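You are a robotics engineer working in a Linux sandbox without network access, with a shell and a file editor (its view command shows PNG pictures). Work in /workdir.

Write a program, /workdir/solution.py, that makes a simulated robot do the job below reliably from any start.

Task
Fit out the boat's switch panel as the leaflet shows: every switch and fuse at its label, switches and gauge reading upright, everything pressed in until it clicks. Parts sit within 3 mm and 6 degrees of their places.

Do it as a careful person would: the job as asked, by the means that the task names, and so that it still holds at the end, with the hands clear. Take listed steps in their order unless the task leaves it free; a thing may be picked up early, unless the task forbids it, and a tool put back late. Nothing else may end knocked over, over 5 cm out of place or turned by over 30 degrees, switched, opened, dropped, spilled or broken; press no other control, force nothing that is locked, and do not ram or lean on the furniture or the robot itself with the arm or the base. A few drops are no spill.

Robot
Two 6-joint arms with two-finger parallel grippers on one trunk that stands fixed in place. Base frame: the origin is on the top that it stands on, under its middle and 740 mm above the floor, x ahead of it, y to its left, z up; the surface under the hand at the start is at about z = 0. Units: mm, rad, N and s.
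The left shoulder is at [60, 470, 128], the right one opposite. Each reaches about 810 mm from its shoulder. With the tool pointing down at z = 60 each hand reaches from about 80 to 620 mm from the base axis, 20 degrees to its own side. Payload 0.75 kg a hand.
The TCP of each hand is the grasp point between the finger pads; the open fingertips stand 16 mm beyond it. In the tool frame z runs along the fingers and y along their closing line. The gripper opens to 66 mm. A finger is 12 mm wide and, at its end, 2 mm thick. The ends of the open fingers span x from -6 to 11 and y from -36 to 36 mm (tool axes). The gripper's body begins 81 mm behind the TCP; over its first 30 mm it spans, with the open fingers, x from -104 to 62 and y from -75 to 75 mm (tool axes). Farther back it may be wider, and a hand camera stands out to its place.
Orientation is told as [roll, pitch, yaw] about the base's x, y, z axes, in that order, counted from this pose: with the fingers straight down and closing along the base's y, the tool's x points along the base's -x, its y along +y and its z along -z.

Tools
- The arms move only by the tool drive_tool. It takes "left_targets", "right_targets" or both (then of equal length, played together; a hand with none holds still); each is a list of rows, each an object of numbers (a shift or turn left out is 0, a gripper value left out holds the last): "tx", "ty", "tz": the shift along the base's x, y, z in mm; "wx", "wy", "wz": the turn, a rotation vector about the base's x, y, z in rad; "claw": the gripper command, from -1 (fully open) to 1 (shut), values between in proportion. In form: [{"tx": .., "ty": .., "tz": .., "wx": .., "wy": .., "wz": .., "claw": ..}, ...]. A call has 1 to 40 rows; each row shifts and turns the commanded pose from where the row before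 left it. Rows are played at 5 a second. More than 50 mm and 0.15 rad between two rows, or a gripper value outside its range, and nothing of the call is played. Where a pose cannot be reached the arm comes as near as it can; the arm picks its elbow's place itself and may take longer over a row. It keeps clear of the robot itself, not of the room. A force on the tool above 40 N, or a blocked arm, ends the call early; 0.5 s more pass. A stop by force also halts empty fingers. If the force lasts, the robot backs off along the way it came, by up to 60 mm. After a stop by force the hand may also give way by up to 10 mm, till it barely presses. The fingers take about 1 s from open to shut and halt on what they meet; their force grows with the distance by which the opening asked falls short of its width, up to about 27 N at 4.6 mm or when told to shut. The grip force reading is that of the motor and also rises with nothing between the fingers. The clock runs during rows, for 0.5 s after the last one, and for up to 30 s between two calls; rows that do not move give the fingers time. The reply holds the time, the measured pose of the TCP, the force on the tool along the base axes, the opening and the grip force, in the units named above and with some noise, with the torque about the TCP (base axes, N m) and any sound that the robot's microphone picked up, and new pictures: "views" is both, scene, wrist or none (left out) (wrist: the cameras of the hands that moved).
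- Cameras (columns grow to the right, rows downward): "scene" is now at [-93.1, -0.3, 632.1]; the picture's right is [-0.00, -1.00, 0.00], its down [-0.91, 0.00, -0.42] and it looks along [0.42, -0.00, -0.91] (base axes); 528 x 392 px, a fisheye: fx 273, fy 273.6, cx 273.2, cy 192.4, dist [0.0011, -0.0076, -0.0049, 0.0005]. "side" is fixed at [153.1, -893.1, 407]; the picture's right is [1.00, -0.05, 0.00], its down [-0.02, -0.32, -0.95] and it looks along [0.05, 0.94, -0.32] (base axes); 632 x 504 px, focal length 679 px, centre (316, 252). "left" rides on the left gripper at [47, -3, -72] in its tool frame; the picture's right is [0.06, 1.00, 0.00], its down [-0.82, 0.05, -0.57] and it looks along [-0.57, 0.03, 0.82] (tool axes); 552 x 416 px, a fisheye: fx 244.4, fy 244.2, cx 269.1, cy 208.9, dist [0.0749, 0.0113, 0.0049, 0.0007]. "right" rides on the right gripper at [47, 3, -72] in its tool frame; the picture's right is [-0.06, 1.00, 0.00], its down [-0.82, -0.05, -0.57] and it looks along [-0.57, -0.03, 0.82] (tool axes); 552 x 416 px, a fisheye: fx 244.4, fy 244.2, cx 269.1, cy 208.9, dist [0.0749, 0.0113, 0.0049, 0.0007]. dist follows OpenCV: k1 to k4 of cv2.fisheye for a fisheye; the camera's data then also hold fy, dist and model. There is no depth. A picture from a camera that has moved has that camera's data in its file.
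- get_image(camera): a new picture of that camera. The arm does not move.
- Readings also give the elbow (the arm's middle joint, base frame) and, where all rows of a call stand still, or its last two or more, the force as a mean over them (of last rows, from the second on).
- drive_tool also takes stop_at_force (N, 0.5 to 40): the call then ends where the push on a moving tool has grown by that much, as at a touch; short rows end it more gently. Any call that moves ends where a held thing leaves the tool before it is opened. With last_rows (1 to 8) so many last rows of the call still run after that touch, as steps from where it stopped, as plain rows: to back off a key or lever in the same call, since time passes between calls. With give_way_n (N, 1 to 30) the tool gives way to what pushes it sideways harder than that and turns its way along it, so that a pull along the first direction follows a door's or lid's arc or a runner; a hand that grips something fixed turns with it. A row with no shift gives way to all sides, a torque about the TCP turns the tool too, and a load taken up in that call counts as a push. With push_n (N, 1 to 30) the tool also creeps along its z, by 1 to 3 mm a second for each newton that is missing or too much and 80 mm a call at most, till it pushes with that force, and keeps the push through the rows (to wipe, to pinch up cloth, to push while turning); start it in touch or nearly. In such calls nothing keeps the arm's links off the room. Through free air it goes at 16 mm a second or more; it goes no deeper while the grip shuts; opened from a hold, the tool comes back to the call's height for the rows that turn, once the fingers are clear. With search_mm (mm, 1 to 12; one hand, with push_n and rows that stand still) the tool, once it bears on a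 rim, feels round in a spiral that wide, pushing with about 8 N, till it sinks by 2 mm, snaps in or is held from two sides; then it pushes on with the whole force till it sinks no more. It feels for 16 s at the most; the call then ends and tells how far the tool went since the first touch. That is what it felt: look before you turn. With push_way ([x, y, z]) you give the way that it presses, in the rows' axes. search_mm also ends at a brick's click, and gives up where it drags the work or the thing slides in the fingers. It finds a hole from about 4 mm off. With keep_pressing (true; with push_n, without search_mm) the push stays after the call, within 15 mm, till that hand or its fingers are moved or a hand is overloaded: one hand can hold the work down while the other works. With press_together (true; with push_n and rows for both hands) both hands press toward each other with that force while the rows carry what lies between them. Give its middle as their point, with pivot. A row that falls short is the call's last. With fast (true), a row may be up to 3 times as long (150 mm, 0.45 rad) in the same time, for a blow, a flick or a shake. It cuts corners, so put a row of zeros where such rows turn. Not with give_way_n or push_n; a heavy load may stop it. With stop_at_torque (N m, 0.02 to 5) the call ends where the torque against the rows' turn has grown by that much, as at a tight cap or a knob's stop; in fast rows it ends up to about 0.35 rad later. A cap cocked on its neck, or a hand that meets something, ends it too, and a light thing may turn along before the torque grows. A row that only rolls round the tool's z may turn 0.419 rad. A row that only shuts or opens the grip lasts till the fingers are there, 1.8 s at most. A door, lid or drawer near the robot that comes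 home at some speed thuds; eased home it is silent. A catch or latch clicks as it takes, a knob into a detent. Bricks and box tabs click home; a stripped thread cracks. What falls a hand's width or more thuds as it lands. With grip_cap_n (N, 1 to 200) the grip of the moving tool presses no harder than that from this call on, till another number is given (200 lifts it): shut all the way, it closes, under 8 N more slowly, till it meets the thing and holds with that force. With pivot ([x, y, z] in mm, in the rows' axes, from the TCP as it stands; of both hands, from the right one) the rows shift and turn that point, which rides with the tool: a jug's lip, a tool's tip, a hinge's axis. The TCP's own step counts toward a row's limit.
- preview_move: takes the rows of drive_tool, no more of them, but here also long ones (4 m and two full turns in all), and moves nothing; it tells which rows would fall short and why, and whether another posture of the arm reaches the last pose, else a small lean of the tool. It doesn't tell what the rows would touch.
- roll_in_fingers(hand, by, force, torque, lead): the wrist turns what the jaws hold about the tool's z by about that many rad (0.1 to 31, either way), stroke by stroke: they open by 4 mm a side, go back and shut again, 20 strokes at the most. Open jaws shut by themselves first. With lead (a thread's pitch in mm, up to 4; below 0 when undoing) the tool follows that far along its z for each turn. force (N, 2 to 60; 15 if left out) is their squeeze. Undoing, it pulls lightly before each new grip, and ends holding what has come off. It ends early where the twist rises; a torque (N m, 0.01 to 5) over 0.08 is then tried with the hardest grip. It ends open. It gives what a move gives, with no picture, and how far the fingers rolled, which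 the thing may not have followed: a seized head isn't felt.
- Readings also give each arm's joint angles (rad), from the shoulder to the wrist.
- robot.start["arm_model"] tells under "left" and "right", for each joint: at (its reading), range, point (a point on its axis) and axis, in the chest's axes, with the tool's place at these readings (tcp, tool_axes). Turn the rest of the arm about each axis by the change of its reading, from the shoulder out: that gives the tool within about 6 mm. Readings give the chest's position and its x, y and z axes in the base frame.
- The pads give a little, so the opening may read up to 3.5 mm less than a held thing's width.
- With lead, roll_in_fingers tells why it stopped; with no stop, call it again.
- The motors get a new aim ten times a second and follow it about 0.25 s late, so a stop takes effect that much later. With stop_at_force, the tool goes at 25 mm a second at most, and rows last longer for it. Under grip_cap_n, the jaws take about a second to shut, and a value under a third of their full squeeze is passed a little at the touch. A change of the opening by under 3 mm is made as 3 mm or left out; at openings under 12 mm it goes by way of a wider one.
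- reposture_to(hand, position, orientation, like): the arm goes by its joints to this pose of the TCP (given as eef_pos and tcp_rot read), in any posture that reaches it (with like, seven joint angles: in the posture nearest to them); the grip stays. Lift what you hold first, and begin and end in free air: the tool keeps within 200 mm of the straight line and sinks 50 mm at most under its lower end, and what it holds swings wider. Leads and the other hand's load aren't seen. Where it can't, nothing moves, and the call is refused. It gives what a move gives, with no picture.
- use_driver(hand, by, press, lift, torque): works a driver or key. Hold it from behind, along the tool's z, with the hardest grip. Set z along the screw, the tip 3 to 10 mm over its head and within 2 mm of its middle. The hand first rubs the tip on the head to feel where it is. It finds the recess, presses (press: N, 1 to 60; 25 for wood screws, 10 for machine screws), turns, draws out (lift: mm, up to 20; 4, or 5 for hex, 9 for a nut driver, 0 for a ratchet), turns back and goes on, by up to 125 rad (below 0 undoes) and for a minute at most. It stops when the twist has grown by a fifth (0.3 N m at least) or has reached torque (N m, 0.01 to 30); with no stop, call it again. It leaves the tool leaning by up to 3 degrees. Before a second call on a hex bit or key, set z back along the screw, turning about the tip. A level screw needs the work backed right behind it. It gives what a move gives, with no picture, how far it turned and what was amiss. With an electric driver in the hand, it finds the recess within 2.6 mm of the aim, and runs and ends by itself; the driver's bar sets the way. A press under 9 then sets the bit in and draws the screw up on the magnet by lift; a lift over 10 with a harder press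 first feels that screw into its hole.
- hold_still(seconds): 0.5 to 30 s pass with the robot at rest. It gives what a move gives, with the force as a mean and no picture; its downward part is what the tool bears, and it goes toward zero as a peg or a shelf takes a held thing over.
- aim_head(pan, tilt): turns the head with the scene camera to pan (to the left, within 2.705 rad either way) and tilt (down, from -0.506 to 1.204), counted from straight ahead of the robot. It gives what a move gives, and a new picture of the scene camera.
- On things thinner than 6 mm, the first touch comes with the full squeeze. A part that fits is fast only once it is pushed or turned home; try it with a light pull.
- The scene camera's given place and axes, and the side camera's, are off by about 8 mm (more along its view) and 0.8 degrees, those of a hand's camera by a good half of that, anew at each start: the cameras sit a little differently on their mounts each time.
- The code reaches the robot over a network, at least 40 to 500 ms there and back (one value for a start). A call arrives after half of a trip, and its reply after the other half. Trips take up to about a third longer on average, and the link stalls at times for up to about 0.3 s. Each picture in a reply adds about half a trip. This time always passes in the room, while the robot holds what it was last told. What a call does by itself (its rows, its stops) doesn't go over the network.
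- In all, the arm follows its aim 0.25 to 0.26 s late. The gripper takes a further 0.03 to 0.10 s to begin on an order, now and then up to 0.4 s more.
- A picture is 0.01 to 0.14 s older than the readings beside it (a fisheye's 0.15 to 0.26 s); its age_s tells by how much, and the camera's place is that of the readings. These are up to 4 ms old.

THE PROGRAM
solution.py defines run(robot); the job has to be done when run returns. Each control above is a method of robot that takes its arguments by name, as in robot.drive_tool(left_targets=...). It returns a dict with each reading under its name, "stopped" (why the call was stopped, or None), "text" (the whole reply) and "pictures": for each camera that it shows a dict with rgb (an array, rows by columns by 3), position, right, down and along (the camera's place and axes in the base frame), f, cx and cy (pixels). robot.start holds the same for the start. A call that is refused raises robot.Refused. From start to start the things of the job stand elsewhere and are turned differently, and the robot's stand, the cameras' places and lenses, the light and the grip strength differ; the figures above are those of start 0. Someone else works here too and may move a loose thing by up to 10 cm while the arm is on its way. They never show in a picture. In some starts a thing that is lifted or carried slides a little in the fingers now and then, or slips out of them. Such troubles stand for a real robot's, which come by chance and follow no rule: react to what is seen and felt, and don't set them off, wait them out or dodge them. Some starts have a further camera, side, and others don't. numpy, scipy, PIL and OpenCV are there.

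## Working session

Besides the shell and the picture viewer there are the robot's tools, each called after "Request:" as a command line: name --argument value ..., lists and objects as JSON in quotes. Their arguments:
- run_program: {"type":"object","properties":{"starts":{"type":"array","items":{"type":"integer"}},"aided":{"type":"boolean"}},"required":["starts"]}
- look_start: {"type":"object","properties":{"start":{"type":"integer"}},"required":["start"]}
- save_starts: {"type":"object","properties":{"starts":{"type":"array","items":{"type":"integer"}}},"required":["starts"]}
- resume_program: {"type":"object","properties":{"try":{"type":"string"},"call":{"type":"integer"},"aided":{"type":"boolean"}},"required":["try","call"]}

Start 0 reads:
time: 0.0
left_eef_pos: [288.7, 2.2, 226.1]
left_tcp_rot: [0.016, 0.007, -0.004]
left_ft_force: [0.9, -2.7, 1.1]
left_torque: [0.1, 0.03, 0.01]
left_grip_width: 66.1
left_grip_force: 0.0
left_joint angles: [1.115, 0.764, 0.0, 0.386, 0.0, 2.009, 1.112]
left_elbow: [170.0, 244.8, 303.2]
right_eef_pos: [336.2, -355.4, 289.0]
right_tcp_rot: [-0.007, 0.01, 0.001]
right_ft_force: [-0.6, 0.2, 0.1]
right_torque: [0.04, 0.02, 0.02]
right_grip_width: 66.1
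right_grip_force: 0.1
right_joint angles: [0.394, -0.175, 0.0, 1.56, -0.002, 1.768, 0.393]
right_elbow: [66.1, -466.8, 434.0]
chest position: [0.0, -0.1, 128.1]
chest axes: [[1.0, 0.0004, 0.0], [-0.0004, 1.0, 0.0], [0.0, 0.0, 1.0]]
head pan, tilt: [-0.003, 1.136]
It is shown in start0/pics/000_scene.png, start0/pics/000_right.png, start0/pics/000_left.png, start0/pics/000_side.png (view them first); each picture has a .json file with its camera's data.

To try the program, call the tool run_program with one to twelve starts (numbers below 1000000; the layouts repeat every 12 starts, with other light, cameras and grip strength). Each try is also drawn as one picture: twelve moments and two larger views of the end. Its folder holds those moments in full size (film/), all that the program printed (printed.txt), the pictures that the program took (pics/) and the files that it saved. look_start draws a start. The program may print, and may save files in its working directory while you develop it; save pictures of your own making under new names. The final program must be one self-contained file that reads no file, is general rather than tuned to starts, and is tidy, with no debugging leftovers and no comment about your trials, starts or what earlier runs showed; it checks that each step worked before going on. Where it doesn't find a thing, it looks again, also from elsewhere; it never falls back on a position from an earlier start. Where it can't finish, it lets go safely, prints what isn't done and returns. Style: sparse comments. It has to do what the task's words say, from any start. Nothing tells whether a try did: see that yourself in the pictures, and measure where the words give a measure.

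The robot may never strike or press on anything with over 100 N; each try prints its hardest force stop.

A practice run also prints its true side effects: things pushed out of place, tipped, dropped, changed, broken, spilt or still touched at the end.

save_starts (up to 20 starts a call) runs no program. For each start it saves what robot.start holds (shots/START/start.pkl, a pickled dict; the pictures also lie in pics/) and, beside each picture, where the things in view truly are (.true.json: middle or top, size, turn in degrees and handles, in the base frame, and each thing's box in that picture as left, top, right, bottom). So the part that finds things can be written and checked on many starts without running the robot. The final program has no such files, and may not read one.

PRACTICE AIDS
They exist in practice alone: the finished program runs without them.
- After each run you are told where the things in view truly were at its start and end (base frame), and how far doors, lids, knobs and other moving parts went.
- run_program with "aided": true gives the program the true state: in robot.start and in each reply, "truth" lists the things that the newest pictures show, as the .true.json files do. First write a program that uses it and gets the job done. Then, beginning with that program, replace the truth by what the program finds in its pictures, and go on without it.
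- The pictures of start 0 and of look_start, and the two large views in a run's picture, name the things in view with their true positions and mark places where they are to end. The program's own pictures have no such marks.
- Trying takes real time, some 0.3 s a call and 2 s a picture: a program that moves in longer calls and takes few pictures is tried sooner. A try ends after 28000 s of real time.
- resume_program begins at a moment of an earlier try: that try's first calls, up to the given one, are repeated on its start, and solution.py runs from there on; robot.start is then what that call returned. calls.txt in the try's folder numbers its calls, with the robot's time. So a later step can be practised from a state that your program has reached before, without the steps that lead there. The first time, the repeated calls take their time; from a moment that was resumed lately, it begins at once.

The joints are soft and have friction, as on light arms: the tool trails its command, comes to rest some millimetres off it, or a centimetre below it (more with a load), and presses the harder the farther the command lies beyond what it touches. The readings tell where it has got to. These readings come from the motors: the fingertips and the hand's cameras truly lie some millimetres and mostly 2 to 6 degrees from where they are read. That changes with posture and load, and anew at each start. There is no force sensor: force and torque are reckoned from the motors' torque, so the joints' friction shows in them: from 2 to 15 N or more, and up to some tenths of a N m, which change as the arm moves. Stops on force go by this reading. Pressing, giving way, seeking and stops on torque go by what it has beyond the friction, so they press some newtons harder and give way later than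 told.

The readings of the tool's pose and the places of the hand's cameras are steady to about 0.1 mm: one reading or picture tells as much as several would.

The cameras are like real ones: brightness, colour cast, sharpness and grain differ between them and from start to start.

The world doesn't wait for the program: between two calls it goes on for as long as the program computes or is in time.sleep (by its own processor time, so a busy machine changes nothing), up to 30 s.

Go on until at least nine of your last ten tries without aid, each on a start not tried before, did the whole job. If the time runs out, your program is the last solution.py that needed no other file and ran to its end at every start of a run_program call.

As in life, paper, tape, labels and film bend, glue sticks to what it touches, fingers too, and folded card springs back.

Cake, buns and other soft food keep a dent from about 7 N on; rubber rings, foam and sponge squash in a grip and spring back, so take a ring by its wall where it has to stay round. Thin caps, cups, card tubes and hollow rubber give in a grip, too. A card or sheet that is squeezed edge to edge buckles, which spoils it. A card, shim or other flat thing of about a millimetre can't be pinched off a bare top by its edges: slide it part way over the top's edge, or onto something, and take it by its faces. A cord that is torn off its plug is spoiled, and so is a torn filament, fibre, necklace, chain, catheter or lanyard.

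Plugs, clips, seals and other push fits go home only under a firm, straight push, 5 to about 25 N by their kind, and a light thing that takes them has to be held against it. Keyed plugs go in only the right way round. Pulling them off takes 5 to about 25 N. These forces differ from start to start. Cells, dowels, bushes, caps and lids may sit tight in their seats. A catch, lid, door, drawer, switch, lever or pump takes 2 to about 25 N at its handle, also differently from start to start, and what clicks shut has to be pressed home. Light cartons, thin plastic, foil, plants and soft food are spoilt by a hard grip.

```bash
cd /workdir; ls -laR . | head -50; for f in start0/pics/*.json; do echo $f; cat $f; echo; done; nproc; python3 -c "import cv2, numpy, scipy; print(cv2.__version__, numpy.__version__, scipy.__version__)"
```

```text
.:
total 16
drwxr-xr-x  4 agent agent 4096 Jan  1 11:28 .
drwxr-xr-x 22 root  root  4096 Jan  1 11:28 ..
drwxr-xr-x  2 agent agent 4096 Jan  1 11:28 pics
drwxr-xr-x  3 agent agent 4096 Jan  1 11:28 start0

./pics:
total 8
drwxr-xr-x 2 agent agent 4096 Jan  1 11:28 .
drwxr-xr-x 4 agent agent 4096 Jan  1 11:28 ..

./start0:
total 12
drwxr-xr-x 3 agent agent 4096 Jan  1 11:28 .
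drwxr-xr-x 4 agent agent 4096 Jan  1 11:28 ..
drwxr-xr-x 2 agent agent 4096 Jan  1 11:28 pics

./start0/pics:
total 1360
drwxr-xr-x 2 agent agent   4096 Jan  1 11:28 .
drwxr-xr-x 3 agent agent   4096 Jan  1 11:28 ..
-rw-r--r-- 1 agent agent    269 Jan  1  1970 000_left.json
-rw-r--r-- 1 agent agent 340840 Jan  1  1970 000_left.png
-rw-r--r-- 1 agent agent    272 Jan  1  1970 000_right.json
-rw-r--r-- 1 agent agent 302566 Jan  1  1970 000_right.png
-rw-r--r-- 1 agent agent    269 Jan  1  1970 000_scene.json
-rw-r--r-- 1 agent agent 279270 Jan  1  1970 000_scene.png
-rw-r--r-- 1 agent agent    196 Jan  1  1970 000_side.json
-rw-r--r-- 1 agent agent 436253 Jan  1  1970 000_side.png
start0/pics/000_left.json
{"position": [242.2, -2.1, 297.6], "right": [-0.0576, 0.9982, 0.0164], "down": [0.8215, 0.0381, 0.5688], "along": [0.5671, 0.0463, -0.8223], "f": 244.4, "cx": 269.1, "cy": 208.9, "fy": 244.2, "dist": [0.0749, 0.0113, 0.0049, 0.0007], "model": "fisheye", "age_s": 0.198}
start0/pics/000_right.json
{"position": [289.8, -352.2, 361.6], "right": [0.0574, 0.9983, -0.0072], "down": [0.8238, -0.0433, 0.5652], "along": [0.564, -0.0384, -0.8248], "f": 244.4, "cx": 269.1, "cy": 208.9, "fy": 244.2, "dist": [0.0749, 0.0113, 0.0049, 0.0007], "model": "fisheye", "age_s": 0.153}
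start0/pics/000_scene.json
{"position": [-93.1, -0.3, 632.1], "right": [-0.0037, -1.0, 0.0], "down": [-0.9072, 0.0034, -0.4206], "along": [0.4206, -0.0016, -0.9073], "f": 273.0, "cx": 273.2, "cy": 192.4, "fy": 273.6, "dist": [0.0011, -0.0076, -0.0049, 0.0005], "model": "fisheye", "age_s": 0.219}
start0/pics/000_side.json
{"position": [153.1, -893.1, 407.0], "right": [0.9985, -0.0545, 0.0], "down": [-0.0177, -0.3241, -0.9459], "along": [0.0516, 0.9445, -0.3246], "f": 679.3, "cx": 316.0, "cy": 252.0, "age_s": 0.104}
2
4.12.0 2.3.5 1.16.1
```

View /workdir/start0/pics/000_scene.png

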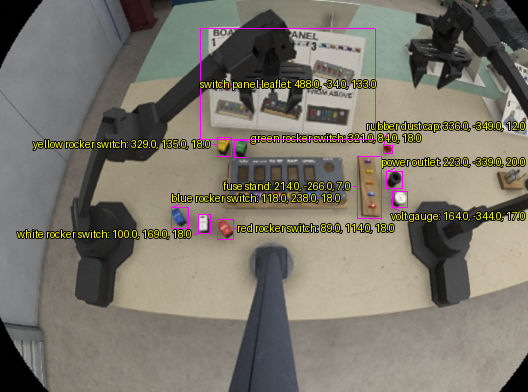

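View /workdir/start0/pics/000_right.png

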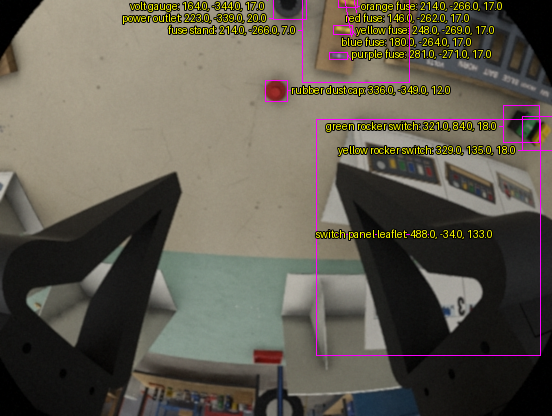

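View /workdir/start0/pics/000_left.png

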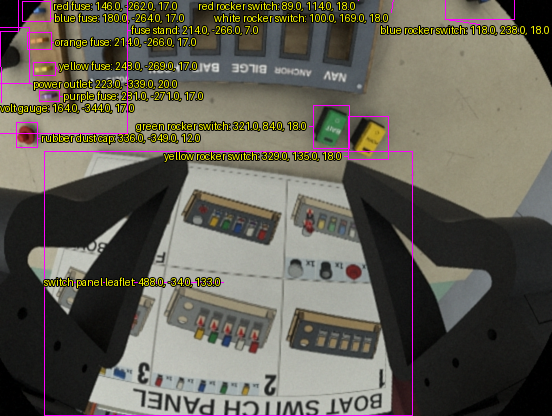

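View /workdir/start0/pics/000_side.png

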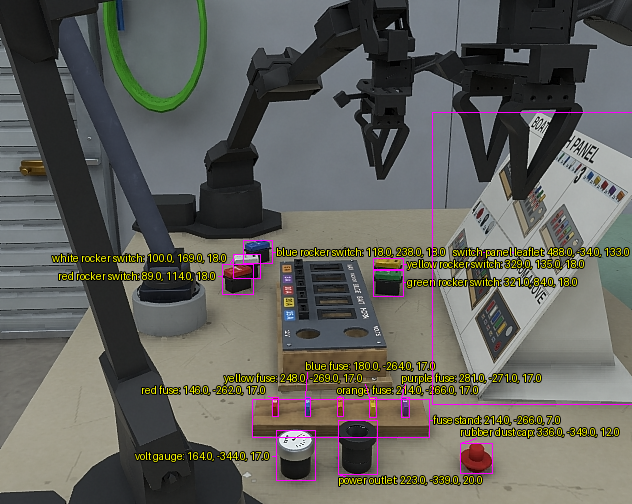

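Request:
save_starts --starts '[0,1,2,3,4,5,6,7,8,9,10,11]'

```text
shots/0: start.pkl, pics/000_scene.true.json, pics/000_right.true.json, pics/000_left.true.json, pics/000_side.true.json
shots/1: start.pkl, pics/000_scene.true.json, pics/000_right.true.json, pics/000_left.true.json, pics/000_side.true.json
shots/2: start.pkl, pics/000_scene.true.json, pics/000_right.true.json, pics/000_left.true.json, pics/000_side.true.json
shots/3: start.pkl, pics/000_scene.true.json, pics/000_right.true.json, pics/000_left.true.json, pics/000_side.true.json
shots/4: start.pkl, pics/000_scene.true.json, pics/000_right.true.json, pics/000_left.true.json, pics/000_side.true.json
shots/5: start.pkl, pics/000_scene.true.json, pics/000_right.true.json, pics/000_left.true.json, pics/000_side.true.json
shots/6: start.pkl, pics/000_scene.true.json, pics/000_right.true.json, pics/000_left.true.json, pics/000_side.true.json
shots/7: start.pkl, pics/000_scene.true.json, pics/000_right.true.json, pics/000_left.true.json, pics/000_side.true.json
shots/8: start.pkl, pics/000_scene.true.json, pics/000_right.true.json, pics/000_left.true.json, pics/000_side.true.json
shots/9: start.pkl, pics/000_scene.true.json, pics/000_right.true.json, pics/000_left.true.json, pics/000_side.true.json
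shots/10: start.pkl, pics/000_scene.true.json, pics/000_right.true.json, pics/000_left.true.json, pics/000_side.true.json
shots/11: start.pkl, pics/000_scene.true.json, pics/000_right.true.json, pics/000_left.true.json, pics/000_side.true.json
```

Request:
look_start --start 1

```text
time: 0.0
left_eef_pos: [288.1, 4.8, 226.1]
left_tcp_rot: [0.016, 0.009, -0.005]
left_ft_force: [1.1, -2.7, 1.6]
left_torque: [0.06, 0.05, 0.0]
left_grip_width: 66.1
left_grip_force: 0.0
left_joint angles: [1.115, 0.73, 0.0, 0.452, 0.002, 1.977, 1.11]
left_elbow: [167.2, 251.0, 311.8]
right_eef_pos: [326.0, -260.5, 251.0]
right_tcp_rot: [-0.007, 0.011, 0.003]
right_ft_force: [0.4, 0.6, 1.0]
right_torque: [0.0, -0.01, 0.0]
right_grip_width: 66.1
right_grip_force: 0.1
right_joint angles: [0.667, -0.059, 0.0, 1.564, 0.002, 1.651, 0.663]
right_elbow: [93.1, -444.0, 431.1]
chest position: [-0.0, 0.2, 128.1]
chest axes: [[1.0, 0.0004, 0.0], [-0.0004, 1.0, 0.0], [0.0, 0.0, 1.0]]
head pan, tilt: [0.007, 1.201]
pictures: runs/002_start1/pics/000_scene.png, runs/002_start1/pics/000_right.png, runs/002_start1/pics/000_left.png, runs/002_start1/pics/000_side.png
```

```bash
cd /workdir; ls -R shots/0 runs; cat shots/0/pics/000_scene.true.json; echo; python3 -c "
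import pickle
d=pickle.load(open('shots/0/start.pkl','rb'))
for k,v in d.items():
    if k=='pictures':
        for c,p in v.items(): print(c,{a:(b if a!='rgb' else b.shape) for a,b in p.items()})
    else: print(k,':',v)
"
```

```text
runs:
002_start1

runs/002_start1:
pics

runs/002_start1/pics:
000_left.json
000_left.png
000_right.json
000_right.png
000_scene.json
000_scene.png
000_side.json
000_side.png

shots/0:
pics
start.pkl

shots/0/pics:
000_left.json
000_left.png
000_left.true.json
000_right.json
000_right.png
000_right.true.json
000_scene.json
000_scene.png
000_scene.true.json
000_side.json
000_side.png
000_side.true.json
{"time_s": 0.0, "things": [{"name": "red rocker switch", "centre": [89.0, 114.0, 18.0], "size": [24.0, 44.0, 35.0], "yaw": -53.0, "tilt": 0, "foot_top_z": [0.0, 35.0], "box": [217, 219, 233, 239]}, {"name": "white rocker switch", "centre": [100.0, 169.0, 18.0], "size": [24.0, 44.0, 35.0], "yaw": -85.0, "tilt": 0, "foot_top_z": [0.0, 35.0], "box": [198, 214, 210, 233]}, {"name": "blue rocker switch", "centre": [118.0, 238.0, 18.0], "size": [24.0, 44.0, 35.0], "yaw": -56.0, "tilt": 0, "foot_top_z": [0.0, 35.0], "box": [171, 207, 188, 228]}, {"name": "green rocker switch", "centre": [321.0, 84.0, 18.0], "size": [24.0, 44.0, 35.0], "yaw": -105.0, "tilt": 0, "foot_top_z": [0.0, 35.0], "box": [234, 140, 247, 157]}, {"name": "yellow rocker switch", "centre": [329.0, 135.0, 18.0], "size": [24.0, 44.0, 35.0], "yaw": -108.0, "tilt": 0, "foot_top_z": [0.0, 35.0], "box": [217, 137, 231, 156]}, {"name": "orange fuse", "centre": [214.0, -266.0, 17.0], "size": [19.0, 5.0, 19.0], "yaw": -94.0, "tilt": 0, "foot_top_z": [7.0, 26.0]}, {"name": "purple fuse", "centre": [281.0, -271.0, 17.0], "size": [19.0, 5.0, 19.0], "yaw": -94.0, "tilt": 0, "foot_top_z": [7.0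, 26.0]}, {"name": "red fuse", "centre": [146.0, -262.0, 17.0], "size": [19.0, 5.0, 19.0], "yaw": -94.0, "tilt": 0, "foot_top_z": [7.0, 26.0]}, {"name": "yellow fuse", "centre": [248.0, -269.0, 17.0], "size": [19.0, 5.0, 19.0], "yaw": -94.0, "tilt": 0, "foot_top_z": [7.0, 26.0]}, {"name": "blue fuse", "centre": [180.0, -264.0, 17.0], "size": [19.0, 5.0, 19.0], "yaw": -94.0, "tilt": 0, "foot_top_z": [7.0, 26.0]}, {"name": "volt gauge", "centre": [164.0, -344.0, 17.0], "size": [36.0, 36.0, 34.0], "yaw": -104.0, "tilt": 0, "foot_top_z": [0.0, 34.0], "box": [392, 191, 407, 207]}, {"name": "power outlet", "centre": [223.0, -339.0, 20.0], "size": [36.0, 36.0, 39.0], "yaw": -101.0, "tilt": 0, "foot_top_z": [0.0, 39.0], "box": [386, 171, 402, 188]}, {"name": "rubber dust cap", "centre": [336.0, -349.0, 12.0], "size": [30.0, 30.0, 23.0], "yaw": -66.0, "tilt": 0, "foot_top_z": [0.0, 23.0], "box": [383, 145, 392, 153]}, {"name": "switch panel leaflet", "centre": [488.0, -34.0, 133.0], "size": [420.0, 193.0, 265.0], "yaw": -96.0, "tilt": 0, "foot_top_z": [0.0, 265.0], "box": [200, 28, 375, 139]}, {"name": "fuse stand", "centre": [214.0, -266.0, 7.0], "size": [180.0, 50.0, 14.0], "yaw": -4.0, "tilt": 0, "foot_top_z": [0.0, 14.0], "box": [357, 156, 381, 218]}]}
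stopped : None
text : time: 0.0
left_eef_pos: [288.7, 2.2, 226.1]
left_tcp_rot: [0.016, 0.007, -0.004]
left_ft_force: [0.9, -2.7, 1.1]
left_torque: [0.1, 0.03, 0.01]
left_grip_width: 66.1
left_grip_force: 0.0
left_joint angles: [1.115, 0.764, 0.0, 0.386, 0.0, 2.009, 1.112]
left_elbow: [170.0, 244.8, 303.2]
right_eef_pos: [336.2, -355.4, 289.0]
right_tcp_rot: [-0.007, 0.01, 0.001]
right_ft_force: [-0.6, 0.2, 0.1]
right_torque: [0.04, 0.02, 0.02]
right_grip_width: 66.1
right_grip_force: 0.1
right_joint angles: [0.394, -0.175, 0.0, 1.56, -0.002, 1.768, 0.393]
right_elbow: [66.1, -466.8, 434.0]
chest position: [0.0, -0.1, 128.1]
chest axes: [[1.0, 0.0004, 0.0], [-0.0004, 1.0, 0.0], [0.0, 0.0, 1.0]]
head pan, tilt: [-0.003, 1.136]
time : 0.0
left_eef_pos : [288.7, 2.2, 226.1]
left_tcp_rot : [0.016, 0.007, -0.004]
left_ft_force : [0.9, -2.7, 1.1]
left_torque : [0.1, 0.03, 0.01]
left_grip_width : 66.1
left_grip_force : 0.0
left_joint angles : [1.115, 0.764, 0.0, 0.386, 0.0, 2.009, 1.112]
left_elbow : [170.0, 244.8, 303.2]
right_eef_pos : [336.2, -355.4, 289.0]
right_tcp_rot : [-0.007, 0.01, 0.001]
right_ft_force : [-0.6, 0.2, 0.1]
right_torque : [0.04, 0.02, 0.02]
right_grip_width : 66.1
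right_grip_force : 0.1
right_joint angles : [0.394, -0.175, 0.0, 1.56, -0.002, 1.768, 0.393]
right_elbow : [66.1, -466.8, 434.0]
chest position : [0.0, -0.1, 128.1]
chest axes : [[1.0, 0.0004, 0.0], [-0.0004, 1.0, 0.0], [0.0, 0.0, 1.0]]
head pan, tilt : [-0.003, 1.136]
scene {'position': array([-9.310e+01, -3.000e-01,  6.321e+02]), 'right': array([-0.0037, -1.    ,  0.    ]), 'down': array([-0.9072,  0.0034, -0.4206]), 'along': array([ 0.4206, -0.0016, -0.9073]), 'f': 273.0, 'cx': 273.2, 'cy': 192.4, 'fy': 273.6, 'dist': array([ 0.0011, -0.0076, -0.0049,  0.0005]), 'model': 'fisheye', 'age_s': 0.219, 'rgb': (392, 528, 3)}
right {'position': array([ 289.8, -352.2,  361.6]), 'right': array([ 0.0574,  0.9983, -0.0072]), 'down': array([ 0.8238, -0.0433,  0.5652]), 'along': array([ 0.564 , -0.0384, -0.8248]), 'f': 244.4, 'cx': 269.1, 'cy': 208.9, 'fy': 244.2, 'dist': array([0.0749, 0.0113, 0.0049, 0.0007]), 'model': 'fisheye', 'age_s': 0.153, 'rgb': (416, 552, 3)}
left {'position': array([242.2,  -2.1, 297.6]), 'right': array([-0.0576,  0.9982,  0.0164]), 'down': array([0.8215, 0.0381, 0.5688]), 'along': array([ 0.5671,  0.0463, -0.8223]), 'f': 244.4, 'cx': 269.1, 'cy': 208.9, 'fy': 244.2, 'dist': array([0.0749, 0.0113, 0.0049, 0.0007]), 'model': 'fisheye', 'age_s': 0.198, 'rgb': (416, 552, 3)}
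side {'position': array([ 153.1, -893.1,  407. ]), 'right': array([ 0.9985, -0.0545,  0.    ]), 'down': array([-0.0177, -0.3241, -0.9459]), 'along': array([ 0.0516,  0.9445, -0.3246]), 'f': 679.3, 'cx': 316.0, 'cy': 252.0, 'age_s': 0.104, 'rgb': (504, 632, 3)}
arm_model : {'left': {'at': [1.11614, 0.76411, 0.0, 0.38624, 0.00052, 2.0094, 1.11125], 'range': [[-3.05433, 3.05433], [-1.81514, 1.22173], [0.0, 0.0], [0.03491, 3.10669], [-3.05433, 3.05433], [-1.8326, 2.19911], [-3.05433, 3.05433]], 'point': [[60.0, 470.0, -48.0], [60.0, 470.0, 0.0], [60.0, 470.0, 0.0], [170.1, 244.9, 175.4], [250.3, 80.9, 257.0], [290.4, -1.2, 297.8], [289.5, 0.5, 193.1]], 'axis': [[0.0, 0.0, -1.0], [0.8984, 0.4392, 0.0], [0.0, 0.0, 0.0], [0.8984, 0.4392, 0.0], [-0.401, 0.8202, -0.4081], [0.8985, 0.439, -0.0004], [0.0084, -0.0162, 0.9998]], 'slides': [False, False, False, False, False, False, False], 'tcp': [288.7, 2.1, 98.1], 'tool_axes': [[-1.0, 0.0041, 0.0077], [0.0042, 0.9999, 0.0161], [-0.0076, 0.0162, -0.9998]]}, 'right': {'at': [0.39375, -0.17436, 0.0, 1.56085, -0.0014, 1.76854, 0.39218], 'range': [[-3.05433, 3.05433], [-1.81514, 1.22173], [0.0, 0.0], [0.03491, 3.10669], [-3.05433, 3.05433], [-1.8326, 2.19911], [-3.05433, 3.05433]], 'point': [[60.0, -470.0, -48.0], [60.0, -470.0, 0.0], [60.0, -470.0, 0.0], [66.1, -467.5, 305.8], [247.7, -392.0, 342.4], [338.5, -354.3, 360.8], [337.2, -355.0, 256.0]], 'axis': [[0.0, 0.0, 1.0], [-0.3837, 0.9234, 0.0], [0.0, 0.0, 0.0], [-0.3837, 0.9234, 0.0], [0.9078, 0.3772, 0.1832], [-0.3835, 0.9235, -0.0013], [-0.0121, -0.0064, -0.9999]], 'slides': [False, False, False, False, False, False, False], 'tcp': [336.1, -355.6, 161.0], 'tool_axes': [[-0.9999, -0.0005, 0.0113], [-0.0006, 1.0, -0.0064], [-0.0113, -0.0064, -0.9999]]}}
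```

```bash
cd /workdir; mkdir -p v; python3 -c "
import pickle,cv2,numpy as np
ims=[]
for s in range(12):
    d=pickle.load(open(f'shots/{s}/start.pkl','rb'))
    print(s,{c:p['rgb'].shape for c,p in d['pictures'].items()}, d['left_eef_pos'], d['right_eef_pos'])
    im=d['pictures']['scene']['rgb'][:,:,::-1]
    ims.append(cv2.resize(im,(528,392)))
cv2.imwrite('v/scenes.png',np.vstack([np.hstack(ims[i*3:i*3+3]) for i in range(4)]))
"
```

```text
0 {'scene': (392, 528, 3), 'right': (416, 552, 3), 'left': (416, 552, 3), 'side': (504, 632, 3)} [288.7, 2.2, 226.1] [336.2, -355.4, 289.0]
1 {'scene': (392, 528, 3), 'right': (416, 552, 3), 'left': (416, 552, 3), 'side': (504, 632, 3)} [288.1, 4.8, 226.1] [326.0, -260.5, 251.0]
2 {'scene': (392, 528, 3), 'right': (416, 552, 3), 'left': (416, 552, 3), 'side': (504, 632, 3)} [338.2, 98.7, 226.7] [322.0, -143.8, 227.8]
3 {'scene': (392, 528, 3), 'right': (416, 552, 3), 'left': (416, 552, 3), 'side': (504, 632, 3)} [347.8, 58.1, 226.6] [301.0, -184.7, 283.1]
4 {'scene': (392, 528, 3), 'right': (416, 552, 3), 'left': (416, 552, 3), 'side': (504, 632, 3)} [349.6, 45.3, 226.6] [274.5, -223.0, 300.4]
5 {'scene': (392, 528, 3), 'right': (416, 552, 3), 'left': (416, 552, 3), 'side': (504, 632, 3)} [346.5, 62.1, 226.6] [281.4, -213.7, 315.9]
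6 {'scene': (392, 528, 3), 'right': (416, 552, 3), 'left': (416, 552, 3), 'side': (504, 632, 3)} [345.7, 234.0, 249.4] [284.6, -48.0, 266.4]
7 {'scene': (392, 528, 3), 'right': (416, 552, 3), 'left': (416, 552, 3), 'side': (504, 632, 3)} [395.0, 470.0, 203.2] [335.7, -426.2, 321.0]
8 {'scene': (392, 528, 3), 'right': (416, 552, 3), 'left': (416, 552, 3), 'side': (504, 632, 3)} [347.7, 60.3, 226.8] [316.4, -273.5, 288.8]
9 {'scene': (392, 528, 3), 'right': (416, 552, 3), 'left': (416, 552, 3), 'side': (504, 632, 3)} [334.8, 250.5, 263.2] [288.1, -18.8, 226.6]
10 {'scene': (392, 528, 3), 'right': (416, 552, 3), 'left': (416, 552, 3), 'side': (504, 632, 3)} [396.0, 469.3, 252.9] [351.0, -400.3, 258.3]
11 {'scene': (392, 528, 3), 'right': (416, 552, 3), 'left': (416, 552, 3), 'side': (504, 632, 3)} [288.3, -1.0, 226.2] [294.4, -335.1, 254.6]
```

View /workdir/v/scenes.png

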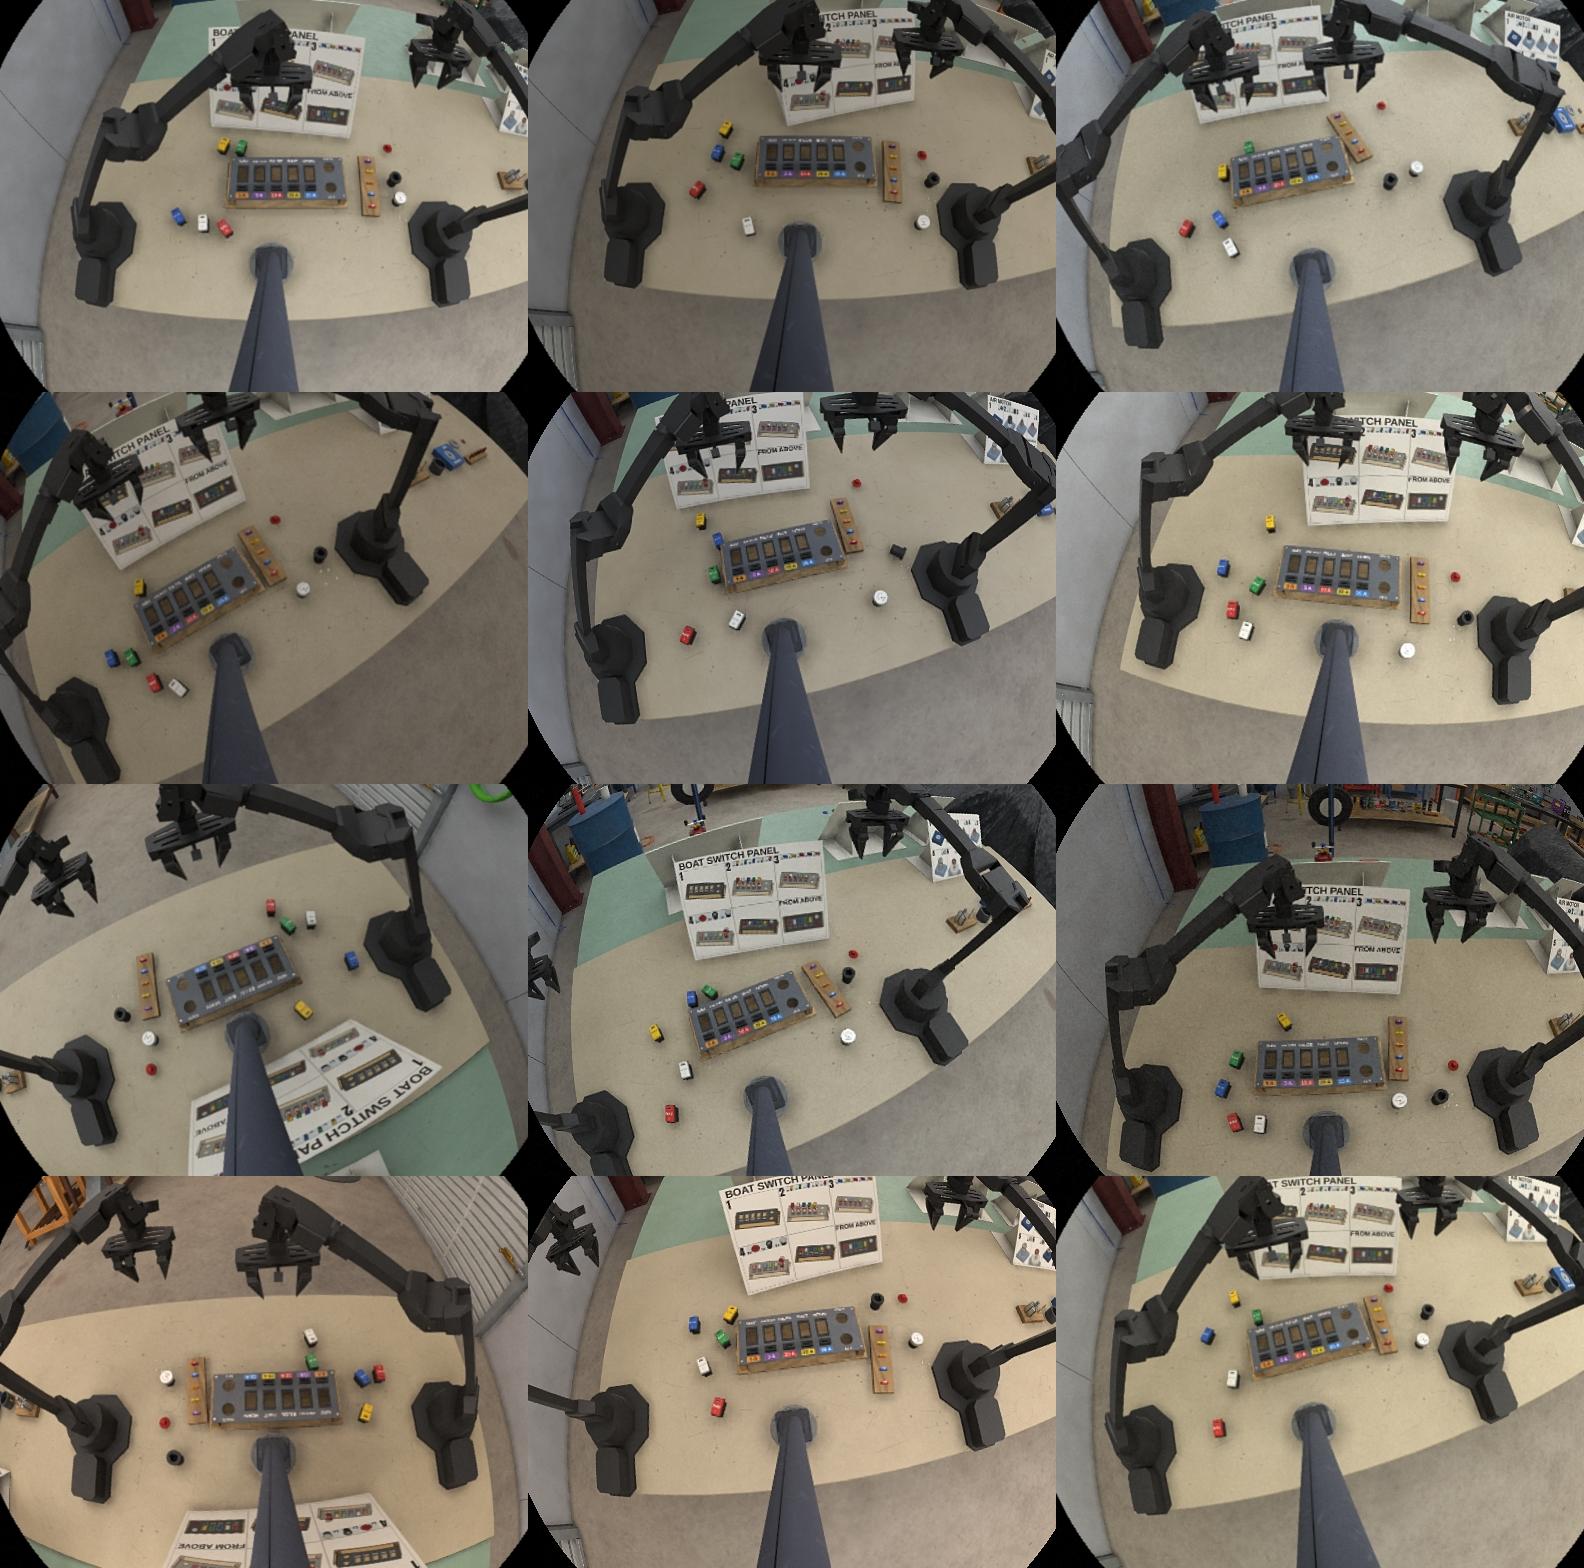

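```bash
cd /workdir; python3 -c "
import json,glob
for s in range(12):
    T={}
    for f in glob.glob(f'shots/{s}/pics/*.true.json'):
        for t in json.load(open(f))['things']: T[t['name']]=t
    print('---',s)
    for n,t in T.items():
        if 'fuse' in n and 'stand' not in n: continue
        print('  ',n,t['centre'],t['size'],t['yaw'],t['tilt'],{k:v for k,v in t.items() if k not in ('name','centre','size','yaw','tilt','box','foot_top_z')})
" | awk '{print}' | cut -c1-130 | head -150
```

```text
--- 0
   red rocker switch [89.0, 114.0, 18.0] [24.0, 44.0, 35.0] -53.0 0 {}
   white rocker switch [100.0, 169.0, 18.0] [24.0, 44.0, 35.0] -85.0 0 {}
   blue rocker switch [118.0, 238.0, 18.0] [24.0, 44.0, 35.0] -56.0 0 {}
   green rocker switch [321.0, 84.0, 18.0] [24.0, 44.0, 35.0] -105.0 0 {}
   yellow rocker switch [329.0, 135.0, 18.0] [24.0, 44.0, 35.0] -108.0 0 {}
   volt gauge [164.0, -344.0, 17.0] [36.0, 36.0, 34.0] -104.0 0 {}
   power outlet [223.0, -339.0, 20.0] [36.0, 36.0, 39.0] -101.0 0 {}
   rubber dust cap [336.0, -349.0, 12.0] [30.0, 30.0, 23.0] -66.0 0 {}
   switch panel leaflet [488.0, -34.0, 133.0] [420.0, 193.0, 265.0] -96.0 0 {}
   fuse stand [214.0, -266.0, 7.0] [180.0, 50.0, 14.0] -4.0 0 {}
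--- 1
   red rocker switch [134.0, 267.0, 18.0] [24.0, 44.0, 35.0] -124.0 0 {}
   white rocker switch [40.0, 123.0, 18.0] [24.0, 44.0, 35.0] -74.0 0 {}
   blue rocker switch [241.0, 224.0, 18.0] [24.0, 44.0, 35.0] -105.0 0 {}
   green rocker switch [215.0, 166.0, 18.0] [24.0, 44.0, 35.0] -108.0 0 {}
   yellow rocker switch [316.0, 211.0, 18.0] [24.0, 44.0, 35.0] -112.0 0 {}
   volt gauge [46.0, -306.0, 17.0] [36.0, 36.0, 34.0] -98.0 0 {}
   power outlet [162.0, -354.0, 20.0] [36.0, 36.0, 39.0] -84.0 0 {}
   rubber dust cap [246.0, -346.0, 12.0] [30.0, 30.0, 23.0] -97.0 0 {}
   switch panel leaflet [486.0, -136.0, 133.0] [420.0, 193.0, 265.0] -74.0 0 {}
   fuse stand [197.0, -246.0, 7.0] [180.0, 50.0, 14.0] -6.0 0 {}
--- 2
   red rocker switch [162.0, 300.0, 18.0] [24.0, 44.0, 35.0] -124.0 0 {}
   white rocker switch [90.0, 181.0, 18.0] [24.0, 44.0, 35.0] -69.0 0 {}
   blue rocker switch [169.0, 203.0, 18.0] [24.0, 44.0, 35.0] -62.0 0 {}
   green rocker switch [357.0, 109.0, 18.0] [24.0, 44.0, 35.0] -88.0 0 {}
   yellow rocker switch [300.0, 186.0, 18.0] [24.0, 44.0, 35.0] -94.0 0 {}
   volt gauge [195.0, -316.0, 17.0] [36.0, 36.0, 34.0] -107.0 0 {}
   power outlet [174.0, -234.0, 20.0] [36.0, 36.0, 39.0] -122.0 0 {}
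   rubber dust cap [437.0, -301.0, 12.0] [30.0, 30.0, 23.0] -60.0 0 {}
   fuse stand [347.0, -172.0, 7.0] [180.0, 50.0, 14.0] 14.0 0 {}
   switch panel leaflet [601.0, 56.0, 133.0] [420.0, 193.0, 265.0] -93.0 0 {}
--- 3
   red rocker switch [35.0, 196.0, 18.0] [24.0, 44.0, 35.0] -93.0 0 {}
   white rocker switch [-3.0, 147.0, 18.0] [24.0, 44.0, 35.0] -69.0 0 {}
   blue rocker switch [143.0, 278.0, 18.0] [24.0, 44.0, 35.0] -93.0 0 {}
   green rocker switch [118.0, 223.0, 18.0] [24.0, 44.0, 35.0] -86.0 0 {}
   yellow rocker switch [273.0, 129.0, 18.0] [24.0, 44.0, 35.0] -113.0 0 {}
   volt gauge [46.0, -222.0, 17.0] [36.0, 36.0, 34.0] -58.0 0 {}
   power outlet [100.0, -312.0, 20.0] [36.0, 36.0, 39.0] -78.0 0 {}
   rubber dust cap [260.0, -280.0, 12.0] [30.0, 30.0, 23.0] -87.0 0 {}
   switch panel leaflet [467.0, -39.0, 133.0] [420.0, 193.0, 265.0] -90.0 0 {}
   fuse stand [189.0, -191.0, 7.0] [180.0, 50.0, 14.0] -3.0 0 {}
--- 4
   red rocker switch [62.0, 230.0, 18.0] [24.0, 44.0, 35.0] -123.0 0 {}
   white rocker switch [73.0, 99.0, 18.0] [24.0, 44.0, 35.0] -129.0 0 {}
   blue rocker switch [301.0, 117.0, 18.0] [24.0, 44.0, 35.0] -80.0 0 {}
   green rocker switch [204.0, 139.0, 18.0] [24.0, 44.0, 35.0] -85.0 0 {}
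   yellow rocker switch [384.0, 163.0, 18.0] [24.0, 44.0, 35.0] -98.0 0 {}
   volt gauge [42.0, -247.0, 17.0] [36.0, 36.0, 34.0] -49.0 0 {}
   power outlet [156.0, -345.0, 17.0] [36.0, 36.0, 39.0] -51.0 83 {}
   rubber dust cap [415.0, -318.0, 12.0] [30.0, 30.0, 23.0] -99.0 0 {}
   switch panel leaflet [545.0, 28.0, 133.0] [420.0, 193.0, 265.0] -96.0 0 {}
   fuse stand [275.0, -236.0, 7.0] [180.0, 50.0, 14.0] -3.0 0 {}
--- 5
   red rocker switch [47.0, 262.0, 18.0] [24.0, 44.0, 35.0] -85.0 0 {}
   white rocker switch [0.0, 216.0, 18.0] [24.0, 44.0, 35.0] -99.0 0 {}
   blue rocker switch [156.0, 317.0, 18.0] [24.0, 44.0, 35.0] -88.0 0 {}
   green rocker switch [118.0, 211.0, 18.0] [24.0, 44.0, 35.0] -113.0 0 {}
   yellow rocker switch [304.0, 216.0, 18.0] [24.0, 44.0, 35.0] -74.0 0 {}
   volt gauge [-6.0, -164.0, 17.0] [36.0, 36.0, 34.0] -116.0 0 {}
   power outlet [84.0, -320.0, 20.0] [36.0, 36.0, 39.0] -96.0 0 {}
   rubber dust cap [204.0, -306.0, 12.0] [30.0, 30.0, 23.0] -117.0 0 {}
   switch panel leaflet [448.0, -77.0, 133.0] [420.0, 193.0, 265.0] -80.0 0 {}
   fuse stand [158.0, -201.0, 7.0] [180.0, 50.0, 14.0] 0.0 0 {}
--- 6
   red rocker switch [291.0, -181.0, 18.0] [24.0, 44.0, 35.0] 69.0 0 {}
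   white rocker switch [214.0, -262.0, 18.0] [24.0, 44.0, 35.0] 69.0 0 {}
   blue rocker switch [67.0, -305.0, 18.0] [24.0, 44.0, 35.0] 83.0 0 {}
   green rocker switch [220.0, -199.0, 18.0] [24.0, 44.0, 35.0] 110.0 0 {}
   yellow rocker switch [3.0, -138.0, 18.0] [24.0, 44.0, 35.0] 111.0 0 {}
   volt gauge [78.0, 225.0, 17.0] [36.0, 36.0, 34.0] 135.0 0 {}
   power outlet [163.0, 285.0, 20.0] [36.0, 36.0, 39.0] 61.0 0 {}
   rubber dust cap [10.0, 252.0, 12.0] [30.0, 30.0, 23.0] 60.0 0 {}
   fuse stand [221.0, 201.0, 7.0] [180.0, 50.0, 14.0] 172.0 0 {}
--- 7
   red rocker switch [43.0, 233.0, 18.0] [24.0, 44.0, 35.0] -108.0 0 {}
   white rocker switch [134.0, 162.0, 18.0] [24.0, 44.0, 35.0] -94.0 0 {}
   blue rocker switch [320.0, 93.0, 18.0] [24.0, 44.0, 35.0] -101.0 0 {}
   green rocker switch [319.0, 40.0, 18.0] [24.0, 44.0, 35.0] -55.0 0 {}
   yellow rocker switch [261.0, 218.0, 18.0] [24.0, 44.0, 35.0] -79.0 0 {}
   volt gauge [54.0, -236.0, 17.0] [36.0, 36.0, 34.0] -112.0 0 {}
   power outlet [210.0, -326.0, 20.0] [36.0, 36.0, 39.0] -84.0 0 {}
   rubber dust cap [275.0, -386.0, 12.0] [30.0, 30.0, 23.0] -98.0 0 {}
   fuse stand [210.0, -258.0, 7.0] [180.0, 50.0, 14.0] 5.0 0 {}
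   switch panel leaflet [504.0, -169.0, 133.0] [420.0, 193.0, 265.0] -103.0 0 {}
--- 8
   red rocker switch [24.0, 207.0, 18.0] [24.0, 44.0, 35.0] -68.0 0 {}
   white rocker switch [23.0, 146.0, 18.0] [24.0, 44.0, 35.0] -94.0 0 {}
   blue rocker switch [107.0, 245.0, 18.0] [24.0, 44.0, 35.0] -109.0 0 {}
   green rocker switch [185.0, 216.0, 18.0] [24.0, 44.0, 35.0] -108.0 0 {}
   yellow rocker switch [294.0, 97.0, 18.0] [24.0, 44.0, 35.0] -57.0 0 {}
   volt gauge [61.0, -169.0, 17.0] [36.0, 36.0, 34.0] -70.0 0 {}
   power outlet [54.0, -269.0, 20.0] [36.0, 36.0, 39.0] -62.0 0 {}
   rubber dust cap [136.0, -333.0, 12.0] [30.0, 30.0, 23.0] -95.0 0 {}
   switch panel leaflet [497.0, -37.0, 133.0] [420.0, 193.0, 265.0] -97.0 0 {}
   fuse stand [207.0, -195.0, 7.0] [180.0, 50.0, 14.0] -9.0 0 {}
--- 9
   red rocker switch [190.0, -283.0, 18.0] [24.0, 44.0, 35.0] 91.0 0 {}
   white rocker switch [305.0, -112.0, 18.0] [24.0, 44.0, 35.0] 109.0 0 {}
   blue rocker switch [180.0, -233.0, 18.0] [24.0, 44.0, 35.0] 122.0 0 {}
   green rocker switch [229.0, -107.0, 18.0] [24.0, 44.0, 35.0] 103.0 0 {}
   yellow rocker switch [87.0, -226.0, 18.0] [24.0, 44.0, 35.0] 63.0 0 {}
   volt gauge [200.0, 267.0, 17.0] [36.0, 36.0, 34.0] 64.0 0 {}
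   power outlet [-5.0, 226.0, 20.0] [36.0, 36.0, 39.0] 124.0 0 {}
   rubber dust cap [85.0, 267.0, 12.0] [30.0, 30.0, 23.0] 70.0 0 {}
   fuse stand [174.0, 188.0, 7.0] [180.0, 50.0, 14.0] -174.0 0 {}
--- 10
   red rocker switch [69.0, 167.0, 18.0] [24.0, 44.0, 35.0] -110.0 0 {}
   white rocker switch [175.0, 201.0, 18.0] [24.0, 44.0, 35.0] -71.0 0 {}
   blue rocker switch [300.0, 231.0, 18.0] [24.0, 44.0, 35.0] -90.0 0 {}
   green rocker switch [245.0, 152.0, 18.0] [24.0, 44.0, 35.0] -60.0 0 {}
   yellow rocker switch [312.0, 129.0, 18.0] [24.0, 44.0, 35.0] -121.0 0 {}
   volt gauge [173.0, -336.0, 17.0] [36.0, 36.0, 34.0] -75.0 0 {}
   power outlet [299.0, -260.0, 20.0] [36.0, 36.0, 39.0] -114.0 0 {}
   rubber dust cap [312.0, -347.0, 12.0] [30.0, 30.0, 23.0] -104.0 0 {}
   fuse stand [143.0, -234.0, 7.0] [180.0, 50.0, 14.0] -9.0 0 {}
   switch panel leaflet [513.0, -105.0, 133.0] [420.0, 193.0, 265.0] -79.0 0 {}
--- 11
   red rocker switch [49.0, 226.0, 18.0] [24.0, 44.0, 35.0] -94.0 0 {}
   white rocker switch [162.0, 168.0, 18.0] [24.0, 44.0, 35.0] -107.0 0 {}
   blue rocker switch [308.0, 226.0, 18.0] [24.0, 44.0, 35.0] -124.0 0 {}
   green rocker switch [320.0, 76.0, 18.0] [24.0, 44.0, 35.0] -89.0 0 {}
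   yellow rocker switch [407.0, 134.0, 18.0] [24.0, 44.0, 35.0] -85.0 0 {}
   volt gauge [131.0, -325.0, 17.0] [36.0, 36.0, 34.0] -65.0 0 {}
   power outlet [210.0, -378.0, 20.0] [36.0, 36.0, 39.0] -95.0 0 {}
   rubber dust cap [322.0, -307.0, 12.0] [30.0, 30.0, 23.0] -106.0 0 {}
   fuse stand [217.0, -239.0, 7.0] [180.0, 50.0, 14.0] -5.0 0 {}
   switch panel leaflet [510.0, -170.0, 133.0] [420.0, 193.0, 265.0] -104.0 0 {}
```

View /workdir/runs/002_start1/pics/000_side.png

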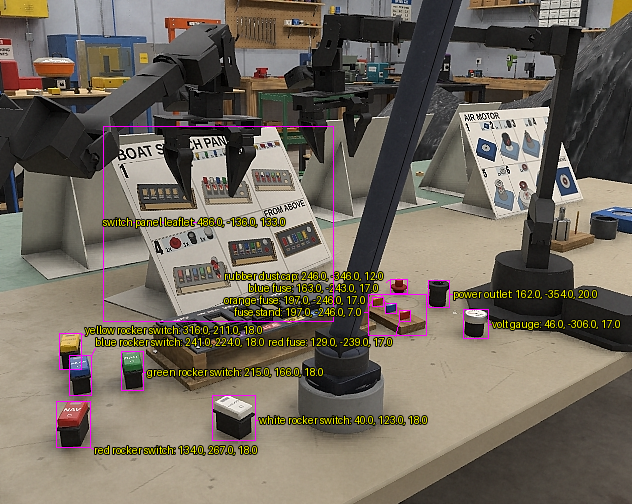

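```bash
cd /workdir; cat > solution.py <<'EOF'
import numpy as np
from scipy.spatial.transform import Rotation as Rot
R0=np.diag([-1.,1,-1])
def run(robot):
    st={'r':robot.start}
    def pose(h):
        r=st['r']; return np.array(r[h+'_eef_pos']), Rot.from_euler('xyz',r[h+'_tcp_rot'])
    def go(h,p,rpy=(0,0,0),views='wrist'):
        p0,q0=pose(h)
        d=np.array(p)-p0; w=(Rot.from_euler('xyz',rpy)*q0.inv()).as_rotvec()
        n=int(max(np.linalg.norm(d)/35,np.linalg.norm(w)/0.12))+1
        rows=[dict(tx=d[0]/n,ty=d[1]/n,tz=d[2]/n,wx=w[0]/n,wy=w[1]/n,wz=w[2]/n)]*n+[{}]*2
        st['r']=robot.drive_tool(**{h+'_targets':rows},views=views)
        print(h,p,rpy); print(st['r']['text'])
    go('left',[380,90,260],(0,-0.3,0))
    go('left',[400,100,220],(0,-0.3,0))
    go('left',[390,-30,220],(0,-0.3,0))
    go('left',[330,100,130],(0,-0.3,0))
    go('left',[330,-30,130],(0,-0.3,0))
    go('left',[250,0,130],(0,0.3,0))
    go('left',[250,0,100],(0,0.0,0))
    go('left',[130,180,110],(0,0.0,0))
    go('left',[250,300,200],(0,0.0,0))
    go('right',[360,-160,230],(0,-0.3,0))
    go('right',[310,-150,130],(0,-0.3,0))
    go('right',[240,-130,110],(0,0.2,0))
    go('right',[220,-266,90],(0,0,0))
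    go('right',[220,-340,90],(0,0,0))
    go('right',[330,-350,70],(0,0,0))
    go('right',[330,-350,200],(0,0,0),'both')
    print(robot.start.get('truth'))
EOF
```

```text
(no output)
```

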